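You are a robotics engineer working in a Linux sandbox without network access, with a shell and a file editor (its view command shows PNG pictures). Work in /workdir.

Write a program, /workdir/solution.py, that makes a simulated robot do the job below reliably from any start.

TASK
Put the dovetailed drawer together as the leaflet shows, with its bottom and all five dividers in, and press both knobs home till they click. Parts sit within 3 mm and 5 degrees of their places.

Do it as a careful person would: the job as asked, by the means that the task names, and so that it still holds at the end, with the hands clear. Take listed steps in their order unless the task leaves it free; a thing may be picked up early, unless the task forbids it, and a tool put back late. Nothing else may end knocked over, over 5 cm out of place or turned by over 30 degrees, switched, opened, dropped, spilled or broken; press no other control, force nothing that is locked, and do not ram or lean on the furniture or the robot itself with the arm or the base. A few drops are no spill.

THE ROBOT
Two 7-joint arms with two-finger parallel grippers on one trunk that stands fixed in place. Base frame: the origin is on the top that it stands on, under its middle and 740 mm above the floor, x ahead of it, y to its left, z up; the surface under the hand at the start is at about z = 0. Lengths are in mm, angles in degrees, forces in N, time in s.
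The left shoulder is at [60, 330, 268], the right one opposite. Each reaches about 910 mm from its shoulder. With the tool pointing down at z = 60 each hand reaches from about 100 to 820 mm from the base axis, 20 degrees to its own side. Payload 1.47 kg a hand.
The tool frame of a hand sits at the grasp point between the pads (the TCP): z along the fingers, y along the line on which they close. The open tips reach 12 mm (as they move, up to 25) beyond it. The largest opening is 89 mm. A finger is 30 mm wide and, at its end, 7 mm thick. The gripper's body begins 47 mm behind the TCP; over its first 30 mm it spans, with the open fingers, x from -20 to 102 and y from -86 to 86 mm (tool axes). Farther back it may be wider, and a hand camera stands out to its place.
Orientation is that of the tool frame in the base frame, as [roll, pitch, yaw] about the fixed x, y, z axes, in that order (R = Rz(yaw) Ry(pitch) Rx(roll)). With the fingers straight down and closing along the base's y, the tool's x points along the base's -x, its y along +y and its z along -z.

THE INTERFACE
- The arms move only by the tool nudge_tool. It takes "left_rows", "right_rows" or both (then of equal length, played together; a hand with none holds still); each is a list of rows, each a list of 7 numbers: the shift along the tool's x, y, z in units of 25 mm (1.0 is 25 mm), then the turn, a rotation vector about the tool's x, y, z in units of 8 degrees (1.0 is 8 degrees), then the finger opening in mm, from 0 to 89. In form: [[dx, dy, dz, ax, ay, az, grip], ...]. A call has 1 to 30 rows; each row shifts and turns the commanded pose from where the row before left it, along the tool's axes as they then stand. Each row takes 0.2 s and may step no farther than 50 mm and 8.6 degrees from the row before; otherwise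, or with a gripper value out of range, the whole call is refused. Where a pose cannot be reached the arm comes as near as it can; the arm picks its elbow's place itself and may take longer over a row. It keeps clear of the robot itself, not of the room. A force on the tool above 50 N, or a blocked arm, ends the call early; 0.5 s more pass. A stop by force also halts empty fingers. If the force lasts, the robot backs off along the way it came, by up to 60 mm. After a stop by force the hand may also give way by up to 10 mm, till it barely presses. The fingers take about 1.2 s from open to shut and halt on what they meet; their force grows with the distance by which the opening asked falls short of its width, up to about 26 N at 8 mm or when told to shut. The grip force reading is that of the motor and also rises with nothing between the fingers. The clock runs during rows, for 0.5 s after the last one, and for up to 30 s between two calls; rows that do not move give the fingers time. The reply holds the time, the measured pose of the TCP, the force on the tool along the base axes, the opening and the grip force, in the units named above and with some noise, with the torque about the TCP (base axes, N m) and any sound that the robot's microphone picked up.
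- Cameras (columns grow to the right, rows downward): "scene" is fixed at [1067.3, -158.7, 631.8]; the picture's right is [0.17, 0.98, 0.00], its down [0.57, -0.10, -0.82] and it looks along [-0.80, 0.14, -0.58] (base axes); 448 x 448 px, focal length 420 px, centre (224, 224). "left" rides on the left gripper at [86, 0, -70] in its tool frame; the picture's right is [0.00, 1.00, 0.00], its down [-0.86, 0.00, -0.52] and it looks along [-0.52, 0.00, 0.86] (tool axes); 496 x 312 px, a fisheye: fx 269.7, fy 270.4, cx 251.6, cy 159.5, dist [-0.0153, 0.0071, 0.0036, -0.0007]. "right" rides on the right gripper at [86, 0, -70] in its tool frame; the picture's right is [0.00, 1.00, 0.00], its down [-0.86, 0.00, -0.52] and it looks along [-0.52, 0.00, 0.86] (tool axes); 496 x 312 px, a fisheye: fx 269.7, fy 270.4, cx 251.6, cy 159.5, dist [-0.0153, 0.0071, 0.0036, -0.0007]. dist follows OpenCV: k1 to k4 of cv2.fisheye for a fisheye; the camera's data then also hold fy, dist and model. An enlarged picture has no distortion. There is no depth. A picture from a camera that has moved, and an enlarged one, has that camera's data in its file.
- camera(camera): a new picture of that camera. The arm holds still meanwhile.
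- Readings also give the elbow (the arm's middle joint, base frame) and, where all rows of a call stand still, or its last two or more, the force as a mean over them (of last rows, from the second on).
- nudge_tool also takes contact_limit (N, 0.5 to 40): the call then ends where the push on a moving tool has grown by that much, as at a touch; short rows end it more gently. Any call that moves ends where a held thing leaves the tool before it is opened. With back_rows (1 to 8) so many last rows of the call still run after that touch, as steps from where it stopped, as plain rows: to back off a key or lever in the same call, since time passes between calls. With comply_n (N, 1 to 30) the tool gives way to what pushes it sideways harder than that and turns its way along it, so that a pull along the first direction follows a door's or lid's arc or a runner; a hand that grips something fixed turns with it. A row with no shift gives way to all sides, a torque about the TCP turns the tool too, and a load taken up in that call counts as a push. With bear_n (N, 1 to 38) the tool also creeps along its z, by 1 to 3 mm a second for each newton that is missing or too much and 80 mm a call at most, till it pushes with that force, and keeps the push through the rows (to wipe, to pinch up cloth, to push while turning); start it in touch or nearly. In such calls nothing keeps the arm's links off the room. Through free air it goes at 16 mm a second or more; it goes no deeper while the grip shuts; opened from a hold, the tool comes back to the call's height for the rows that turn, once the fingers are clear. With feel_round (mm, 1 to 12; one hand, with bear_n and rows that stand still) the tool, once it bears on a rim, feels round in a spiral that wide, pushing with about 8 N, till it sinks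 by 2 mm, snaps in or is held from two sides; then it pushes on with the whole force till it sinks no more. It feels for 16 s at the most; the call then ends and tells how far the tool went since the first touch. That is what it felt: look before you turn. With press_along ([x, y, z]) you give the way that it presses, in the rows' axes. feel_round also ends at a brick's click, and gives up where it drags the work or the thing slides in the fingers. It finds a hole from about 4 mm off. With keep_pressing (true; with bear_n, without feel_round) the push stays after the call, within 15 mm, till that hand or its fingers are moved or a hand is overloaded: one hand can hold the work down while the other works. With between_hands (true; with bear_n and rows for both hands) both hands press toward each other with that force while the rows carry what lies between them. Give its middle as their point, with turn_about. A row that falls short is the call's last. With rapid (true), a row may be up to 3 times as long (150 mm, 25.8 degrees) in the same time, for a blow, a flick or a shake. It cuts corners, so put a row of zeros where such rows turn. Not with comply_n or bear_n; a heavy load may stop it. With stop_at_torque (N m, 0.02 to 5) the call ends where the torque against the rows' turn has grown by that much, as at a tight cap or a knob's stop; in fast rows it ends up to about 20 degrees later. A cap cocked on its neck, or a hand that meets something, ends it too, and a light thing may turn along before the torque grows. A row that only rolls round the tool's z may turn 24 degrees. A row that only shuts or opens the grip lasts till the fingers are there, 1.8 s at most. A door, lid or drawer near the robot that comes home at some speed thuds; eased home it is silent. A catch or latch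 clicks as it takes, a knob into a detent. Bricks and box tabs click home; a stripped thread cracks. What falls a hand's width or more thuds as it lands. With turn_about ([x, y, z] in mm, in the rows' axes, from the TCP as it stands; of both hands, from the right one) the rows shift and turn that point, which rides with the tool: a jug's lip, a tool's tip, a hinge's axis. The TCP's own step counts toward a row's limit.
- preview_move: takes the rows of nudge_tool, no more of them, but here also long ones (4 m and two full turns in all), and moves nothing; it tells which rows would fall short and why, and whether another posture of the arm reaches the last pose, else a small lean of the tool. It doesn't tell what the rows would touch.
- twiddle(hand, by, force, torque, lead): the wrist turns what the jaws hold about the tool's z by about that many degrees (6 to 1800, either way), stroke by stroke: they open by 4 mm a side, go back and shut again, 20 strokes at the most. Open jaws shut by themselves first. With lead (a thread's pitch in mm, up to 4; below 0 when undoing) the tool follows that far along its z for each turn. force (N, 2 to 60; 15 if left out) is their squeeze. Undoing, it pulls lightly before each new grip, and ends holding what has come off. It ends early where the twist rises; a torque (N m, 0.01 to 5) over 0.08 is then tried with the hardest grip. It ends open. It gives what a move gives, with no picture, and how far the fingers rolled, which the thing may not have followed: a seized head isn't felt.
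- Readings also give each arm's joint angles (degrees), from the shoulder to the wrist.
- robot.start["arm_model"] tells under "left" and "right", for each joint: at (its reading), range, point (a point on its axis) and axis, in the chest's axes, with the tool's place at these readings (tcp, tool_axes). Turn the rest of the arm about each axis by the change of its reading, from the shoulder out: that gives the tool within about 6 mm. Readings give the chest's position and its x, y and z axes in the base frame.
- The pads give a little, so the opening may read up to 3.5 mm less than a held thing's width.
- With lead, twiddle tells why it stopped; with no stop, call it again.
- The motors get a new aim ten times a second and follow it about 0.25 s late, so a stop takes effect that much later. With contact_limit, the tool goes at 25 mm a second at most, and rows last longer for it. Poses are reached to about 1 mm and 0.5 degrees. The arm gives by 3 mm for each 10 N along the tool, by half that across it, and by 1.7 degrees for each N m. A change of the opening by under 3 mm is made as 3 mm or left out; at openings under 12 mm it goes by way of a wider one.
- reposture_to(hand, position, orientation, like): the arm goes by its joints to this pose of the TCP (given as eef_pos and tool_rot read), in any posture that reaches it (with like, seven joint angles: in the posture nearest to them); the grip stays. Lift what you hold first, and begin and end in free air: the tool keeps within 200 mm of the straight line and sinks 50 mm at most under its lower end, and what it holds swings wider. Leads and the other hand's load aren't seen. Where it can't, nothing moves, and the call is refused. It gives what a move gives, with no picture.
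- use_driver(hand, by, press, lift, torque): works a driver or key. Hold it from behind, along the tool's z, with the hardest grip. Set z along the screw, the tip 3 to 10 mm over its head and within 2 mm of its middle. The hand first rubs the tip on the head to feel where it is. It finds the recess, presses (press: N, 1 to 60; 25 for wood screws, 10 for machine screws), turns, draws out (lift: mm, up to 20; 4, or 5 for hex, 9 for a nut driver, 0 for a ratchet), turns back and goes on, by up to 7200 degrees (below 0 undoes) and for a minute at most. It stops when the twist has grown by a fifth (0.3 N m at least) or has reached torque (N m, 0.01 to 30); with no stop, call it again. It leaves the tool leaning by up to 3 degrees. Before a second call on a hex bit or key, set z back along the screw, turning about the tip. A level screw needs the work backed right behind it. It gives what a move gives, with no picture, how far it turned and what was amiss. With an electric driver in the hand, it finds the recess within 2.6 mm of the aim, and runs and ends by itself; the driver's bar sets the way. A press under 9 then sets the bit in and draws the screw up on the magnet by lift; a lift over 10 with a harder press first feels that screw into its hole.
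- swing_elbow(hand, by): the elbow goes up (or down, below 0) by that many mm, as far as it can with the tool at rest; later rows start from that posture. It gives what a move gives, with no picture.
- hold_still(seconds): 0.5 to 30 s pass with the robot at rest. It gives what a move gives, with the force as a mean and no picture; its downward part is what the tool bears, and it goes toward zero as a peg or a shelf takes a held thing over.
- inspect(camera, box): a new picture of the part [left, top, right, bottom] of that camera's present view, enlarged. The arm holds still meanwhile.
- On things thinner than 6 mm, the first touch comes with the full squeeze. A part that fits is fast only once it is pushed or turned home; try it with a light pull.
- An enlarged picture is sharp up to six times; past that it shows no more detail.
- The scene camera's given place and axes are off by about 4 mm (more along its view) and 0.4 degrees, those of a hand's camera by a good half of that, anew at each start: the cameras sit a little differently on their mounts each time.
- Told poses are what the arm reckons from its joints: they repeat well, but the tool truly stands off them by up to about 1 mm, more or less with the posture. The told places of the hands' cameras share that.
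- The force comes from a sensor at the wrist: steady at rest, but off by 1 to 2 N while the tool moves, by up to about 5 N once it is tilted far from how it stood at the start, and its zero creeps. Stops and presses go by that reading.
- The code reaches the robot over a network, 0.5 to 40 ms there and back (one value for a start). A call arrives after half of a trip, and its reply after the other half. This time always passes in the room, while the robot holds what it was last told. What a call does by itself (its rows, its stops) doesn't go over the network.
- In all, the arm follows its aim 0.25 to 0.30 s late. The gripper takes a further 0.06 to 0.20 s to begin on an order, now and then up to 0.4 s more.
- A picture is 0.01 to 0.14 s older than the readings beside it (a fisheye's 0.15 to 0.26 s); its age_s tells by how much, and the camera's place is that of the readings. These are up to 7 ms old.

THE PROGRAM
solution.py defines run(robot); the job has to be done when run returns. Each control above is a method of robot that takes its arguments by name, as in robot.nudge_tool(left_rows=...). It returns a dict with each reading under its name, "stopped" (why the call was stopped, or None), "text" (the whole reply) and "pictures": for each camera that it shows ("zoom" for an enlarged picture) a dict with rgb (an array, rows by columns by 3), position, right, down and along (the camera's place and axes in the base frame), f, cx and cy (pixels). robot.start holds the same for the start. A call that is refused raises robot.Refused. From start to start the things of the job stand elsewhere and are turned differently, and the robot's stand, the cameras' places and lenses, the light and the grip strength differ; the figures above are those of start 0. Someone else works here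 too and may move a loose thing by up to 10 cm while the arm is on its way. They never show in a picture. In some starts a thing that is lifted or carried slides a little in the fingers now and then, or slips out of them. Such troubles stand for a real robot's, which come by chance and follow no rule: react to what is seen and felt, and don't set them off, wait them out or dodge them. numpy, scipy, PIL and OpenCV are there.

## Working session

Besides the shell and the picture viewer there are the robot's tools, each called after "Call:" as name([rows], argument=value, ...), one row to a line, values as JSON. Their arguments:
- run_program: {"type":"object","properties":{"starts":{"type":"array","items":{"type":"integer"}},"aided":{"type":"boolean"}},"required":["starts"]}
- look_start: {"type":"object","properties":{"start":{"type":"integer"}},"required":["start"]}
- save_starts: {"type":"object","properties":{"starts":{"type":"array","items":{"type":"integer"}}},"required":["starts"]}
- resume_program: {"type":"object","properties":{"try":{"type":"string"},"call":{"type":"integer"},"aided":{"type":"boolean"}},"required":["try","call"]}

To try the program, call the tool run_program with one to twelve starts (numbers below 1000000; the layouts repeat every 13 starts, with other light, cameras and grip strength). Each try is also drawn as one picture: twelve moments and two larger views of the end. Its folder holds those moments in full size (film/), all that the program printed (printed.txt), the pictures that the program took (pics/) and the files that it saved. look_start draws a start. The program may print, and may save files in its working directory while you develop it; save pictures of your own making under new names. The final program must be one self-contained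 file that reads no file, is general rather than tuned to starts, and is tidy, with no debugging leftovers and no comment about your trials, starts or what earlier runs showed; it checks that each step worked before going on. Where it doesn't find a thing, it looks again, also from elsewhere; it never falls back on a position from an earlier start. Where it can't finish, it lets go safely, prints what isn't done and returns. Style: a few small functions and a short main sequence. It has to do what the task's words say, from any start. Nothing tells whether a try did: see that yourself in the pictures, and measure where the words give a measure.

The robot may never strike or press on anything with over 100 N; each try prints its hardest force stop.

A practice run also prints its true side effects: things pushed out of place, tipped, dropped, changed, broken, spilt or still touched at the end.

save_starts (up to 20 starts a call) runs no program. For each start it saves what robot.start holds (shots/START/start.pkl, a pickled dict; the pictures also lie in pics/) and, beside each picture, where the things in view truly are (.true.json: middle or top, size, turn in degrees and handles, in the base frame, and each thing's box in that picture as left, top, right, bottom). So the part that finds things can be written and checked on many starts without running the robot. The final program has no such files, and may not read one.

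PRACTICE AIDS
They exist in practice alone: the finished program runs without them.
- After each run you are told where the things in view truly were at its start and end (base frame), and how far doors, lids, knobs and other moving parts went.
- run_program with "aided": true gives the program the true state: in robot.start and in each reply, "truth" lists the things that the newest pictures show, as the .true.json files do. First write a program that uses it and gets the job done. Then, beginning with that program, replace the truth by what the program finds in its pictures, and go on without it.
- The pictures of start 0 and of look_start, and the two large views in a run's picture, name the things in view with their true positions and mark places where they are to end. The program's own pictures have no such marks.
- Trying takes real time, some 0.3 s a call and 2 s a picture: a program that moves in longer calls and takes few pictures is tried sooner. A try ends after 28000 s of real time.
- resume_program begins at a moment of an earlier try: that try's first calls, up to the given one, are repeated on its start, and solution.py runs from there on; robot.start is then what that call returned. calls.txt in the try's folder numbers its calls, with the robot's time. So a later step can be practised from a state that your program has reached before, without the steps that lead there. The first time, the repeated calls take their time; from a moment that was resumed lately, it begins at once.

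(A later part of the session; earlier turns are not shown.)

Call:
run_program(starts=[107,108,109,110,111,112,113,114,115,116,117,118])

```text
start 107: the program ran to its end; ended at 2369 s after 1645 calls; force stops 0; side effects: none; picture: runs/040_start107/film.png
truly, at the start (base frame, mm): oak drawer front middle [205.0, -61.0, 31.0], turned -73.0 degrees; left drawer side middle [332.0, -222.0, 31.0], turned -93.0 degrees; right drawer side middle [331.0, -275.0, 31.0], turned -85.0 degrees; drawer back middle [247.0, -353.0, 25.0], turned -1.0 degrees; plywood drawer bottom middle [339.0, 183.0, 84.0], turned -122.0 degrees; long divider middle [281.0, 220.0, 32.0], turned -122.0 degrees; long divider middle [311.0, 201.0, 32.0], turned -122.0 degrees; short divider middle [190.0, 278.0, 32.0], turned -122.0 degrees; short divider middle [220.0, 259.0, 32.0], turned -122.0 degrees; short divider middle [250.0, 239.0, 32.0], turned -122.0 degrees; walnut knob middle [464.0, -389.0, 10.0], turned 160.0 degrees; walnut knob middle [89.0, -166.0, 10.0], turned -68.0 degrees; divider rack middle [266.0, 230.0, 13.0], turned -122.0 degrees; dovetailed drawer leaflet middle [548.0, -75.0, 133.0], turned -98.0 degrees; cup hinge middle [395.0, 397.0, 38.0], turned -99.0 degrees; cup hinge middle [315.0, 397.0, 38.0], turned -78.0 degrees
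truly, at the end (base frame, mm): oak drawer front middle [301.0, 23.0, 31.0], turned 180.0 degrees; left drawer side middle [399.0, -54.0, 31.0], turned 180.0 degrees; right drawer side middle [203.0, -54.0, 31.0], turned -180.0 degrees; drawer back middle [301.0, -110.0, 37.0], turned 180.0 degrees; plywood drawer bottom middle [301.0, -58.0, 10.0], turned 180.0 degrees; long divider middle [301.0, -65.0, 32.0], turned 0.0 degrees; long divider middle [301.0, -25.0, 32.0], turned 0.0 degrees; short divider middle [256.0, -45.0, 32.0], turned -90.0 degrees; short divider middle [347.0, -45.0, 32.0], turned -91.0 degrees; short divider middle [301.0, -45.0, 32.0], turned -90.0 degrees; walnut knob middle [349.0, 38.0, 35.0], turned 0.0 degrees; walnut knob middle [253.0, 39.0, 35.0], turned 0.0 degrees
Setback: the left side is not in its seat. @253
Setback: the left side is not in its seat. @449
The drawer is together, and both knobs are home.
calls 1639 t 2369.0

start 108: the program ran to its end; ended at 1645 s after 1237 calls; force stops 0; side effects: none; picture: runs/040_start108/film.png
truly, at the start (base frame, mm): oak drawer front middle [147.0, -53.0, 31.0], turned -102.0 degrees; left drawer side middle [320.0, -261.0, 31.0], turned -92.0 degrees; right drawer side middle [278.0, -196.0, 31.0], turned -89.0 degrees; drawer back middle [348.0, -336.0, 25.0], turned -6.0 degrees; plywood drawer bottom middle [472.0, 229.0, 84.0], turned -71.0 degrees; long divider middle [407.0, 207.0, 32.0], turned -71.0 degrees; long divider middle [441.0, 218.0, 32.0], turned -71.0 degrees; short divider middle [305.0, 172.0, 32.0], turned -71.0 degrees; short divider middle [339.0, 183.0, 32.0], turned -71.0 degrees; short divider middle [373.0, 195.0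, 32.0], turned -71.0 degrees; walnut knob middle [420.0, -91.0, 10.0], turned 104.0 degrees; walnut knob middle [220.0, -136.0, 10.0], turned -44.0 degrees; dovetailed drawer leaflet middle [568.0, -114.0, 133.0], turned -92.0 degrees; divider rack middle [390.0, 201.0, 13.0], turned -71.0 degrees; knob block middle [185.0, -270.0, 8.0], turned -90.0 degrees; cup hinge middle [395.0, 397.0, 38.0], turned -99.0 degrees
truly, at the end (base frame, mm): oak drawer front middle [338.0, -61.0, 31.0], turned -1.0 degrees; left drawer side middle [240.0, 17.0, 31.0], turned -1.0 degrees; right drawer side middle [436.0, 15.0, 31.0], turned -1.0 degrees; drawer back middle [339.0, 72.0, 37.0], turned 179.0 degrees; plywood drawer bottom middle [339.0, 20.0, 10.0], turned 179.0 degrees; long divider middle [339.0, 26.0, 32.0], turned 179.0 degrees; long divider middle [338.0, -13.0, 32.0], turned -1.0 degrees; short divider middle [384.0, 6.0, 32.0], turned 89.0 degrees; short divider middle [293.0, 7.0, 32.0], turned -91.0 degrees; short divider middle [338.0, 7.0, 32.0], turned 89.0 degrees; walnut knob middle [290.0, -76.0, 35.0], turned 179.0 degrees; walnut knob middle [386.0, -77.0, 35.0], turned -1.0 degrees
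The drawer is together, and both knobs are home.
calls 1237 t 1644.5

start 109: the program ran to its end; ended at 2101 s after 1496 calls; force stops 0; side effects: none; picture: runs/040_start109/film.png
truly, at the start (base frame, mm): oak drawer front middle [204.0, -128.0, 31.0], turned -80.0 degrees; left drawer side middle [350.0, -330.0, 31.0], turned -79.0 degrees; right drawer side middle [376.0, -221.0, 31.0], turned -111.0 degrees; drawer back middle [406.0, -378.0, 25.0], turned 2.0 degrees; plywood drawer bottom middle [385.0, 187.0, 84.0], turned -60.0 degrees; long divider middle [325.0, 152.0, 32.0], turned -60.0 degrees; long divider middle [356.0, 170.0, 32.0], turned -60.0 degrees; short divider middle [232.0, 97.0, 32.0], turned -60.0 degrees; short divider middle [263.0, 115.0, 32.0], turned -60.0 degrees; short divider middle [294.0, 134.0, 32.0], turned -60.0 degrees; walnut knob middle [462.0, -427.0, 10.0], turned -131.0 degrees; walnut knob middle [157.0, -290.0, 10.0], turned 137.0 degrees; dovetailed drawer leaflet middle [585.0, -60.0, 133.0], turned -91.0 degrees; divider rack middle [310.0, 143.0, 13.0], turned -60.0 degrees; cup hinge middle [445.0, 347.0, 38.0], turned -99.0 degrees; cup hinge middle [365.0, 347.0, 38.0], turned -78.0 degrees
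truly, at the end (base frame, mm): oak drawer front middle [336.0, -133.0, 31.0], turned -2.0 degrees; left drawer side middle [241.0, -53.0, 31.0], turned -2.0 degrees; right drawer side middle [436.0, -59.0, 31.0], turned -1.0 degrees; drawer back middle [340.0, 0.0, 37.0], turned 178.0 degrees; plywood drawer bottom middle [339.0, -52.0, 10.0], turned -2.0 degrees; long divider middle [339.0, -45.0, 32.0], turned -2.0 degrees; long divider middle [338.0, -85.0, 32.0], turned -2.0 degrees; short divider middle [384.0, -66.0, 32.0], turned -91.0 degrees; short divider middle [293.0, -64.0, 32.0], turned -92.0 degrees; short divider middle [338.0, -65.0, 32.0], turned 88.0 degrees; walnut knob middle [384.0, -150.0, 35.0], turned 178.0 degrees; walnut knob middle [288.0, -147.0, 35.0], turned 178.0 degrees
truly, parts that move: way bar (green end pushed in: it drives in; red: o slides from -5 (shut) to 5 (open) mm: 5 at the start, 5 to 5 on the way, 5 at the end; electric cross screwdriver shaft turns from 0 (shut) to 360 (open) degrees: -0 at the start, -0 to -0 on the way, -0 at the end
Setback: the front has slipped out of the left hand. @165
The drawer is together, and both knobs are home.
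calls 1496 t 2100.6

start 110: the program ran to its end; ended at 1673 s after 1271 calls; force stops 0; side effects: none; picture: runs/040_start110/film.png
truly, at the start (base frame, mm): oak drawer front middle [230.0, -92.0, 31.0], turned -96.0 degrees; left drawer side middle [339.0, -268.0, 31.0], turned -119.0 degrees; right drawer side middle [327.0, -346.0, 31.0], turned -81.0 degrees; drawer back middle [364.0, -425.0, 25.0], turned -6.0 degrees; plywood drawer bottom middle [428.0, 205.0, 84.0], turned -67.0 degrees; long divider middle [365.0, 179.0, 32.0], turned -67.0 degrees; long divider middle [398.0, 193.0, 32.0], turned -67.0 degrees; short divider middle [265.0, 138.0, 32.0], turned -67.0 degrees; short divider middle [298.0, 151.0, 32.0], turned -67.0 degrees; short divider middle [331.0, 165.0, 32.0], turned -67.0 degrees; walnut knob middle [430.0, -52.0, 10.0], turned 93.0 degrees; walnut knob middle [100.0, -423.0, 10.0], turned -39.0 degrees; dovetailed drawer leaflet middle [596.0, -125.0, 133.0], turned -91.0 degrees; divider rack middle [348.0, 172.0, 13.0], turned -67.0 degrees; knob block middle [185.0, -320.0, 8.0], turned -90.0 degrees; cup hinge middle [395.0, 347.0, 38.0], turned -99.0 degrees
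truly, at the end (base frame, mm): oak drawer front middle [358.0, -100.0, 31.0], turned 0.0 degrees; left drawer side middle [260.0, -22.0, 31.0], turned 0.0 degrees; right drawer side middle [456.0, -23.0, 31.0], turned 0.0 degrees; drawer back middle [358.0, 33.0, 37.0], turned 180.0 degrees; plywood drawer bottom middle [358.0, -19.0, 10.0], turned 180.0 degrees; long divider middle [358.0, -12.0, 32.0], turned 0.0 degrees; long divider middle [358.0, -51.0, 32.0], turned 0.0 degrees; short divider middle [404.0, -32.0, 32.0], turned 90.0 degrees; short divider middle [313.0, -32.0, 32.0], turned -90.0 degrees; short divider middle [358.0, -32.0, 32.0], turned 90.0 degrees; walnut knob middle [310.0, -115.0, 35.0], turned 0.0 degrees; walnut knob middle [406.0, -115.0, 35.0], turned 180.0 degrees
truly, parts that move: way bar (green end pushed in: it drives in; red: o slides from -5 (shut) to 5 (open) mm: 5 at the start, 5 to 5 on the way, 5 at the end
The drawer is together, and both knobs are home.
calls 1271 t 1672.8

start 111: the program ran to its end; ended at 2798 s after 1930 calls; force stops 0; side effects: none; picture: runs/040_start111/film.png
truly, at the start (base frame, mm): oak drawer front middle [150.0, -67.0, 31.0], turned -82.0 degrees; left drawer side middle [297.0, -222.0, 31.0], turned -88.0 degrees; right drawer side middle [317.0, -267.0, 31.0], turned -94.0 degrees; drawer back middle [322.0, -318.0, 25.0], turned -7.0 degrees; plywood drawer bottom middle [340.0, 220.0, 84.0], turned -95.0 degrees; long divider middle [271.0, 225.0, 32.0], turned -95.0 degrees; long divider middle [307.0, 222.0, 32.0], turned -95.0 degrees; short divider middle [164.0, 235.0, 32.0], turned -95.0 degrees; short divider middle [200.0, 232.0, 32.0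], turned -95.0 degrees; short divider middle [235.0, 228.0, 32.0], turned -95.0 degrees; walnut knob middle [37.0, -220.0, 10.0], turned -127.0 degrees; walnut knob middle [270.0, -172.0, 10.0], turned -58.0 degrees; dovetailed drawer leaflet middle [557.0, -163.0, 133.0], turned -91.0 degrees; divider rack middle [253.0, 227.0, 13.0], turned -95.0 degrees; knob block middle [185.0, -270.0, 8.0], turned -90.0 degrees; cup hinge middle [395.0, 397.0, 38.0], turned -99.0 degrees
truly, at the end (base frame, mm): oak drawer front middle [323.0, 18.0, 31.0], turned -178.0 degrees; left drawer side middle [423.0, -56.0, 31.0], turned -178.0 degrees; right drawer side middle [228.0, -62.0, 31.0], turned -178.0 degrees; drawer back middle [327.0, -115.0, 37.0], turned 2.0 degrees; plywood drawer bottom middle [326.0, -63.0, 10.0], turned -178.0 degrees; long divider middle [326.0, -70.0, 32.0], turned 2.0 degrees; long divider middle [324.0, -30.0, 32.0], turned 2.0 degrees; short divider middle [280.0, -52.0, 32.0], turned 92.0 degrees; short divider middle [370.0, -49.0, 32.0], turned 92.0 degrees; short divider middle [325.0, -50.0, 32.0], turned 92.0 degrees; walnut knob middle [275.0, 32.0, 35.0], turned -178.0 degrees; walnut knob middle [371.0, 35.0, 35.0], turned 2.0 degrees
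Setback: the left side is not in its seat. @342
Setback: the left side is not in its seat. @547
Setback: the bottom does not go in. @962
The drawer is together, and both knobs are home.
calls 1924 t 2797.9

start 112: the program ran to its end; ended at 1958 s after 1484 calls; force stops 0; side effects: none; picture: runs/040_start112/film.png
truly, at the start (base frame, mm): oak drawer front middle [292.0, 240.0, 31.0], turned 38.0 degrees; left drawer side middle [239.0, 344.0, 31.0], turned 71.0 degrees; right drawer side middle [340.0, 490.0, 31.0], turned 35.0 degrees; drawer back middle [399.0, 526.0, 25.0], turned 143.0 degrees; plywood drawer bottom middle [12.0, 185.0, 84.0], turned 52.0 degrees; long divider middle [66.0, 142.0, 32.0], turned 52.0 degrees; long divider middle [38.0, 164.0, 32.0], turned 52.0 degrees; short divider middle [151.0, 75.0, 32.0], turned 52.0 degrees; short divider middle [123.0, 97.0, 32.0], turned 52.0 degrees; short divider middle [94.0, 120.0, 32.0], turned 52.0 degrees; walnut knob middle [175.0, 271.0, 10.0], turned -129.0 degrees; walnut knob middle [127.0, 424.0, 10.0], turned 33.0 degrees; knob block middle [414.0, 392.0, 8.0], turned 45.0 degrees; dovetailed drawer leaflet middle [46.0, 582.0, 133.0], turned 42.0 degrees
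truly, at the end (base frame, mm): oak drawer front middle [359.0, 73.0, 31.0], turned 2.0 degrees; left drawer side middle [259.0, 146.0, 31.0], turned 2.0 degrees; right drawer side middle [455.0, 153.0, 31.0], turned 2.0 degrees; drawer back middle [355.0, 205.0, 37.0], turned -178.0 degrees; plywood drawer bottom middle [357.0, 154.0, 10.0], turned 2.0 degrees; long divider middle [356.0, 160.0, 32.0], turned -178.0 degrees; long divider middle [358.0, 121.0, 32.0], turned 2.0 degrees; short divider middle [402.0, 142.0, 32.0], turned -87.0 degrees; short divider middle [312.0, 139.0, 32.0], turned -88.0 degrees; short divider middle [357.0, 141.0, 32.0], turned 92.0 degrees; walnut knob middle [408.0, 59.0, 35.0], turned 2.0 degrees; walnut knob middle [312.0, 56.0, 35.0], turned -178.0 degrees; dovetailed drawer leaflet middle [46.0, 582.0, 133.0], turned 42.0 degrees
Setback: the bottom does not go in. @476
The drawer is together, and both knobs are home.
calls 1478 t 1958.2

start 113: the program ran to its end; ended at 1485 s after 1148 calls; force stops 0; side effects: none; picture: runs/040_start113/film.png
truly, at the start (base frame, mm): oak drawer front middle [179.0, -53.0, 31.0], turned -67.0 degrees; left drawer side middle [314.0, -213.0, 31.0], turned -78.0 degrees; right drawer side middle [368.0, -271.0, 31.0], turned -85.0 degrees; drawer back middle [330.0, -378.0, 25.0], turned 6.0 degrees; plywood drawer bottom middle [426.0, 214.0, 84.0], turned -80.0 degrees; long divider middle [358.0, 202.0, 32.0], turned -80.0 degrees; long divider middle [393.0, 208.0, 32.0], turned -80.0 degrees; short divider middle [252.0, 183.0, 32.0], turned -80.0 degrees; short divider middle [287.0, 189.0, 32.0], turned -80.0 degrees; short divider middle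 [322.0, 196.0, 32.0], turned -80.0 degrees; walnut knob middle [275.0, 30.0, 10.0], turned -97.0 degrees; walnut knob middle [365.0, 60.0, 10.0], turned -161.0 degrees; dovetailed drawer leaflet middle [581.0, -94.0, 133.0], turned -88.0 degrees; divider rack middle [340.0, 199.0, 13.0], turned -80.0 degrees; knob block middle [185.0, -270.0, 8.0], turned -90.0 degrees; cup hinge middle [395.0, 397.0, 38.0], turned -99.0 degrees
truly, at the end (base frame, mm): oak drawer front middle [336.0, -133.0, 31.0], turned -2.0 degrees; left drawer side middle [240.0, -54.0, 31.0], turned -2.0 degrees; right drawer side middle [436.0, -59.0, 31.0], turned -1.0 degrees; drawer back middle [339.0, -1.0, 37.0], turned 178.0 degrees; plywood drawer bottom middle [338.0, -53.0, 10.0], turned -2.0 degrees; long divider middle [338.0, -46.0, 32.0], turned 178.0 degrees; long divider middle [337.0, -85.0, 32.0], turned 178.0 degrees; short divider middle [384.0, -67.0, 32.0], turned 89.0 degrees; short divider middle [293.0, -64.0, 32.0], turned 89.0 degrees; short divider middle [338.0, -66.0, 32.0], turned -91.0 degrees; walnut knob middle [287.0, -148.0, 35.0], turned 179.0 degrees; walnut knob middle [383.0, -150.0, 35.0], turned -2.0 degrees
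The drawer is together, and both knobs are home.
calls 1148 t 1485.2

start 114: the program ran to its end; ended at 1868 s after 1381 calls; force stops 0; side effects: none; picture: runs/040_start114/film.png
truly, at the start (base frame, mm): oak drawer front middle [236.0, -123.0, 31.0], turned -68.0 degrees; left drawer side middle [398.0, -252.0, 31.0], turned -73.0 degrees; right drawer side middle [396.0, -348.0, 31.0], turned -89.0 degrees; drawer back middle [407.0, -412.0, 25.0], turned -10.0 degrees; plywood drawer bottom middle [352.0, 201.0, 84.0], turned -64.0 degrees; long divider middle [291.0, 171.0, 32.0], turned -64.0 degrees; long divider middle [323.0, 187.0, 32.0], turned -64.0 degrees; short divider middle [194.0, 123.0, 32.0], turned -64.0 degrees; short divider middle [226.0, 139.0, 32.0], turned -64.0 degrees; short divider middle [258.0, 155.0, 32.0], turned -64.0 degrees; walnut knob middle [371.0, -163.0, 10.0], turned 0.0 degrees; walnut knob middle [452.0, -189.0, 10.0], turned -121.0 degrees; dovetailed drawer leaflet middle [626.0, -186.0, 133.0], turned -90.0 degrees; knob block middle [235.0, -320.0, 8.0], turned -90.0 degrees; cup hinge middle [445.0, 347.0, 38.0], turned -99.0 degrees; divider rack middle [274.0, 163.0, 13.0], turned -64.0 degrees
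truly, at the end (base frame, mm): oak drawer front middle [384.0, 20.0, 31.0], turned 180.0 degrees; left drawer side middle [481.0, -57.0, 31.0], turned 180.0 degrees; right drawer side middle [285.0, -56.0, 31.0], turned 180.0 degrees; drawer back middle [383.0, -112.0, 37.0], turned 0.0 degrees; plywood drawer bottom middle [384.0, -60.0, 10.0], turned 180.0 degrees; long divider middle [384.0, -67.0, 32.0], turned 0.0 degrees; long divider middle [384.0, -28.0, 32.0], turned 180.0 degrees; short divider middle [339.0, -47.0, 32.0], turned -90.0 degrees; short divider middle [429.0, -48.0, 32.0], turned 90.0 degrees; short divider middle [383.0, -47.0, 32.0], turned 90.0 degrees; walnut knob middle [432.0, 36.0, 35.0], turned 180.0 degrees; walnut knob middle [336.0, 36.0, 35.0], turned 0.0 degrees
truly, parts that move: way bar (green end pushed in: it drives in; red: o slides from -5 (shut) to 5 (open) mm: 5 at the start, 5 to 5 on the way, 5 at the end; electric cross screwdriver shaft turns from 0 (shut) to 360 (open) degrees: -0 at the start, -0 to -0 on the way, -0 at the end
Setback: the back has slipped out of the right hand. @462
The drawer is together, and both knobs are home.
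calls 1381 t 1867.6

start 115: the program ran to its end; ended at 1582 s after 1197 calls; force stops 0; side effects: none; picture: runs/040_start115/film.png
truly, at the start (base frame, mm): oak drawer front middle [208.0, -66.0, 31.0], turned -103.0 degrees; left drawer side middle [366.0, -177.0, 31.0], turned -84.0 degrees; right drawer side middle [349.0, -274.0, 31.0], turned -89.0 degrees; drawer back middle [278.0, -359.0, 25.0], turned 2.0 degrees; plywood drawer bottom middle [379.0, 160.0, 84.0], turned -99.0 degrees; long divider middle [311.0, 171.0, 32.0], turned -99.0 degrees; long divider middle [347.0, 165.0, 32.0], turned -99.0 degrees; short divider middle [204.0, 187.0, 32.0], turned -99.0 degrees; short divider middle [240.0, 182.0, 32.0], turned -99.0 degrees; short divider middle [275.0, 176.0, 32.0], turned -99.0 degrees; walnut knob middle [93.0, -186.0, 10.0], turned -166.0 degrees; walnut knob middle [120.0, -95.0, 10.0], turned -164.0 degrees; dovetailed drawer leaflet middle [555.0, -149.0, 133.0], turned -90.0 degrees; divider rack middle [293.0, 174.0, 13.0], turned -99.0 degrees; knob block middle [185.0, -270.0, 8.0], turned -90.0 degrees; cup hinge middle [395.0, 397.0, 38.0], turned -99.0 degrees
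truly, at the end (base frame, mm): oak drawer front middle [320.0, -95.0, 31.0], turned -1.0 degrees; left drawer side middle [223.0, -17.0, 31.0], turned -1.0 degrees; right drawer side middle [419.0, -19.0, 31.0], turned -1.0 degrees; drawer back middle [321.0, 38.0, 37.0], turned 179.0 degrees; plywood drawer bottom middle [321.0, -14.0, 10.0], turned -1.0 degrees; long divider middle [321.0, -7.0, 32.0], turned 179.0 degrees; long divider middle [321.0, -46.0, 32.0], turned 179.0 degrees; short divider middle [367.0, -27.0, 32.0], turned -90.0 degrees; short divider middle [275.0, -26.0, 32.0], turned -90.0 degrees; short divider middle [321.0, -27.0, 32.0], turned -90.0 degrees; walnut knob middle [272.0, -110.0, 35.0], turned 179.0 degrees; walnut knob middle [368.0, -111.0, 35.0], turned 179.0 degrees
The drawer is together, and both knobs are home.
calls 1194 t 1581.9

start 116: the program ran to its end; ended at 1591 s after 1207 calls; force stops 0; side effects: none; picture: runs/040_start116/film.png
truly, at the start (base frame, mm): oak drawer front middle [142.0, -50.0, 31.0], turned -92.0 degrees; left drawer side middle [247.0, -152.0, 31.0], turned -123.0 degrees; right drawer side middle [318.0, -271.0, 31.0], turned -85.0 degrees; drawer back middle [331.0, -320.0, 25.0], turned 0.0 degrees; plywood drawer bottom middle [364.0, 192.0, 84.0], turned -117.0 degrees; long divider middle [303.0, 224.0, 32.0], turned -117.0 degrees; long divider middle [335.0, 207.0, 32.0], turned -117.0 degrees; short divider middle [207.0, 273.0, 32.0], turned -117.0 degrees; short divider middle [239.0, 257.0, 32.0], turned -117.0 degrees; short divider middle [271.0, 240.0, 32.0], turned -117.0 degrees; walnut knob middle [202.0, 89.0, 10.0], turned 85.0 degrees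; walnut knob middle [414.0, -384.0, 10.0], turned 82.0 degrees; dovetailed drawer leaflet middle [573.0, -94.0, 133.0], turned -93.0 degrees; divider rack middle [287.0, 232.0, 13.0], turned -117.0 degrees; cup hinge middle [395.0, 397.0, 38.0], turned -99.0 degrees; cup hinge middle [315.0, 397.0, 38.0], turned -78.0 degrees
truly, at the end (base frame, mm): oak drawer front middle [336.0, -59.0, 31.0], turned -1.0 degrees; left drawer side middle [240.0, 19.0, 31.0], turned -1.0 degrees; right drawer side middle [436.0, 16.0, 31.0], turned -1.0 degrees; drawer back middle [339.0, 73.0, 37.0], turned 179.0 degrees; plywood drawer bottom middle [338.0, 21.0, 10.0], turned 179.0 degrees; long divider middle [338.0, 28.0, 32.0], turned 179.0 degrees; long divider middle [338.0, -11.0, 32.0], turned 179.0 degrees; short divider middle [383.0, 8.0, 32.0], turned -91.0 degrees; short divider middle [292.0, 9.0, 32.0], turned -91.0 degrees; short divider middle [338.0, 8.0, 32.0], turned -91.0 degrees; walnut knob middle [288.0, -74.0, 35.0], turned 179.0 degrees; walnut knob middle [384.0, -76.0, 35.0], turned 179.0 degrees
The drawer is together, and both knobs are home.
calls 1203 t 1591.2

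start 117: the program ran to its end; ended at 2771 s after 1752 calls; force stops 0; side effects: none; picture: runs/040_start117/film.png
truly, at the start (base frame, mm): oak drawer front middle [326.0, -101.0, 31.0], turned 8.0 degrees; left drawer side middle [407.0, 84.0, 31.0], turned -6.0 degrees; right drawer side middle [541.0, 60.0, 31.0], turned -15.0 degrees; drawer back middle [611.0, 104.0, 25.0], turned 95.0 degrees; plywood drawer bottom middle [117.0, 170.0, 84.0], turned 23.0 degrees; long divider middle [144.0, 107.0, 32.0], turned 23.0 degrees; long divider middle [130.0, 140.0, 32.0], turned 23.0 degrees; short divider middle [187.0, 8.0, 32.0], turned 23.0 degrees; short divider middle [172.0, 41.0, 32.0], turned 23.0 degrees; short divider middle [158.0, 74.0, 32.0], turned 23.0 degrees; walnut knob middle [536.0, -174.0, 10.0], turned -55.0 degrees; walnut knob middle [261.0, -191.0, 10.0], turned -16.0 degrees; dovetailed drawer leaflet middle [399.0, 346.0, 133.0], turned -1.0 degrees; knob block middle [520.0, -65.0, 8.0], turned 0.0 degrees; divider rack middle [151.0, 91.0, 13.0], turned 23.0 degrees
truly, at the end (base frame, mm): oak drawer front middle [340.0, -129.0, 31.0], turned -180.0 degrees; left drawer side middle [440.0, -206.0, 31.0], turned -179.0 degrees; right drawer side middle [243.0, -206.0, 31.0], turned -179.0 degrees; drawer back middle [343.0, -262.0, 37.0], turned -180.0 degrees; plywood drawer bottom middle [342.0, -210.0, 10.0], turned 1.0 degrees; long divider middle [342.0, -216.0, 32.0], turned 0.0 degrees; long divider middle [341.0, -177.0, 32.0], turned 0.0 degrees; short divider middle [187.0, 7.0, 32.0], turned 23.0 degrees; short divider middle [173.0, 40.0, 32.0], turned 23.0 degrees; short divider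 middle [149.0, 102.0, 29.0], turned 12.0 degrees; walnut knob middle [536.0, -174.0, 10.0], turned -55.0 degrees; walnut knob middle [349.0, 115.0, 10.0], turned 6.0 degrees; divider rack middle [152.0, 90.0, 13.0], turned 23.0 degrees; dovetailed drawer leaflet middle [399.0, 346.0, 133.0], turned -1.0 degrees; cup hinge middle [-147.0, 145.0, 38.0], turned -9.0 degrees; cup hinge middle [-147.0, 65.0, 38.0], turned 12.0 degrees
Setback: the short divider has slipped out of the right hand. @803
Setback: the short divider is not to be seen. @963
Setback: the short divider is not to be seen. @1118
Setback: the short divider is not to be seen. @1279
Setback: the short divider is not to be seen. @1431
Setback: the short divider is not to be seen. @1593
Setback: the short divider is not to be seen. @1752
ENDED 1752 SystemError('too many setbacks')
calls 1752 t 2770.7

start 118: the program ran to its end; ended at 2258 s after 1581 calls; force stops 0; side effects: none; picture: runs/040_start118/film.png
truly, at the start (base frame, mm): oak drawer front middle [238.0, -87.0, 31.0], turned -92.0 degrees; left drawer side middle [412.0, -253.0, 31.0], turned -73.0 degrees; right drawer side middle [355.0, -348.0, 31.0], turned -97.0 degrees; drawer back middle [290.0, -400.0, 25.0], turned 5.0 degrees; plywood drawer bottom middle [396.0, 201.0, 84.0], turned -61.0 degrees; long divider middle [336.0, 168.0, 32.0], turned -61.0 degrees; long divider middle [368.0, 186.0, 32.0], turned -61.0 degrees; short divider middle [242.0, 116.0, 32.0], turned -61.0 degrees; short divider middle [273.0, 134.0, 32.0], turned -61.0 degrees; short divider middle [305.0, 151.0, 32.0], turned -61.0 degrees; walnut knob middle [109.0, -159.0, 10.0], turned -50.0 degrees; walnut knob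 middle [302.0, -193.0, 10.0], turned -59.0 degrees; divider rack middle [320.0, 160.0, 13.0], turned -61.0 degrees; dovetailed drawer leaflet middle [625.0, -190.0, 133.0], turned -95.0 degrees; knob block middle [235.0, -320.0, 8.0], turned -90.0 degrees; cup hinge middle [365.0, 347.0, 38.0], turned -78.0 degrees
truly, at the end (base frame, mm): oak drawer front middle [380.0, -117.0, 31.0], turned -2.0 degrees; left drawer side middle [284.0, -37.0, 31.0], turned -2.0 degrees; right drawer side middle [480.0, -43.0, 31.0], turned -2.0 degrees; drawer back middle [384.0, 16.0, 37.0], turned 178.0 degrees; plywood drawer bottom middle [382.0, -36.0, 10.0], turned 178.0 degrees; long divider middle [382.0, -29.0, 32.0], turned -2.0 degrees; long divider middle [381.0, -69.0, 32.0], turned -2.0 degrees; short divider middle [427.0, -50.0, 32.0], turned 89.0 degrees; short divider middle [336.0, -48.0, 32.0], turned 88.0 degrees; short divider middle [381.0, -49.0, 32.0], turned 88.0 degrees; walnut knob middle [427.0, -134.0, 35.0], turned -2.0 degrees; walnut knob middle [331.0, -131.0, 35.0], turned -2.0 degrees
truly, parts that move: way bar (green end pushed in: it drives in; red: o slides from -5 (shut) to 5 (open) mm: 5 at the start, 5 to 5 on the way, 5 at the end; electric cross screwdriver shaft turns from 0 (shut) to 360 (open) degrees: -0 at the start, -0 to -0 on the way, -0 at the end
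Setback: the knob is not where it was. @145
Setback: the back has slipped out of the right hand. @667
The drawer is together, and both knobs are home.
calls 1578 t 2258.0
```

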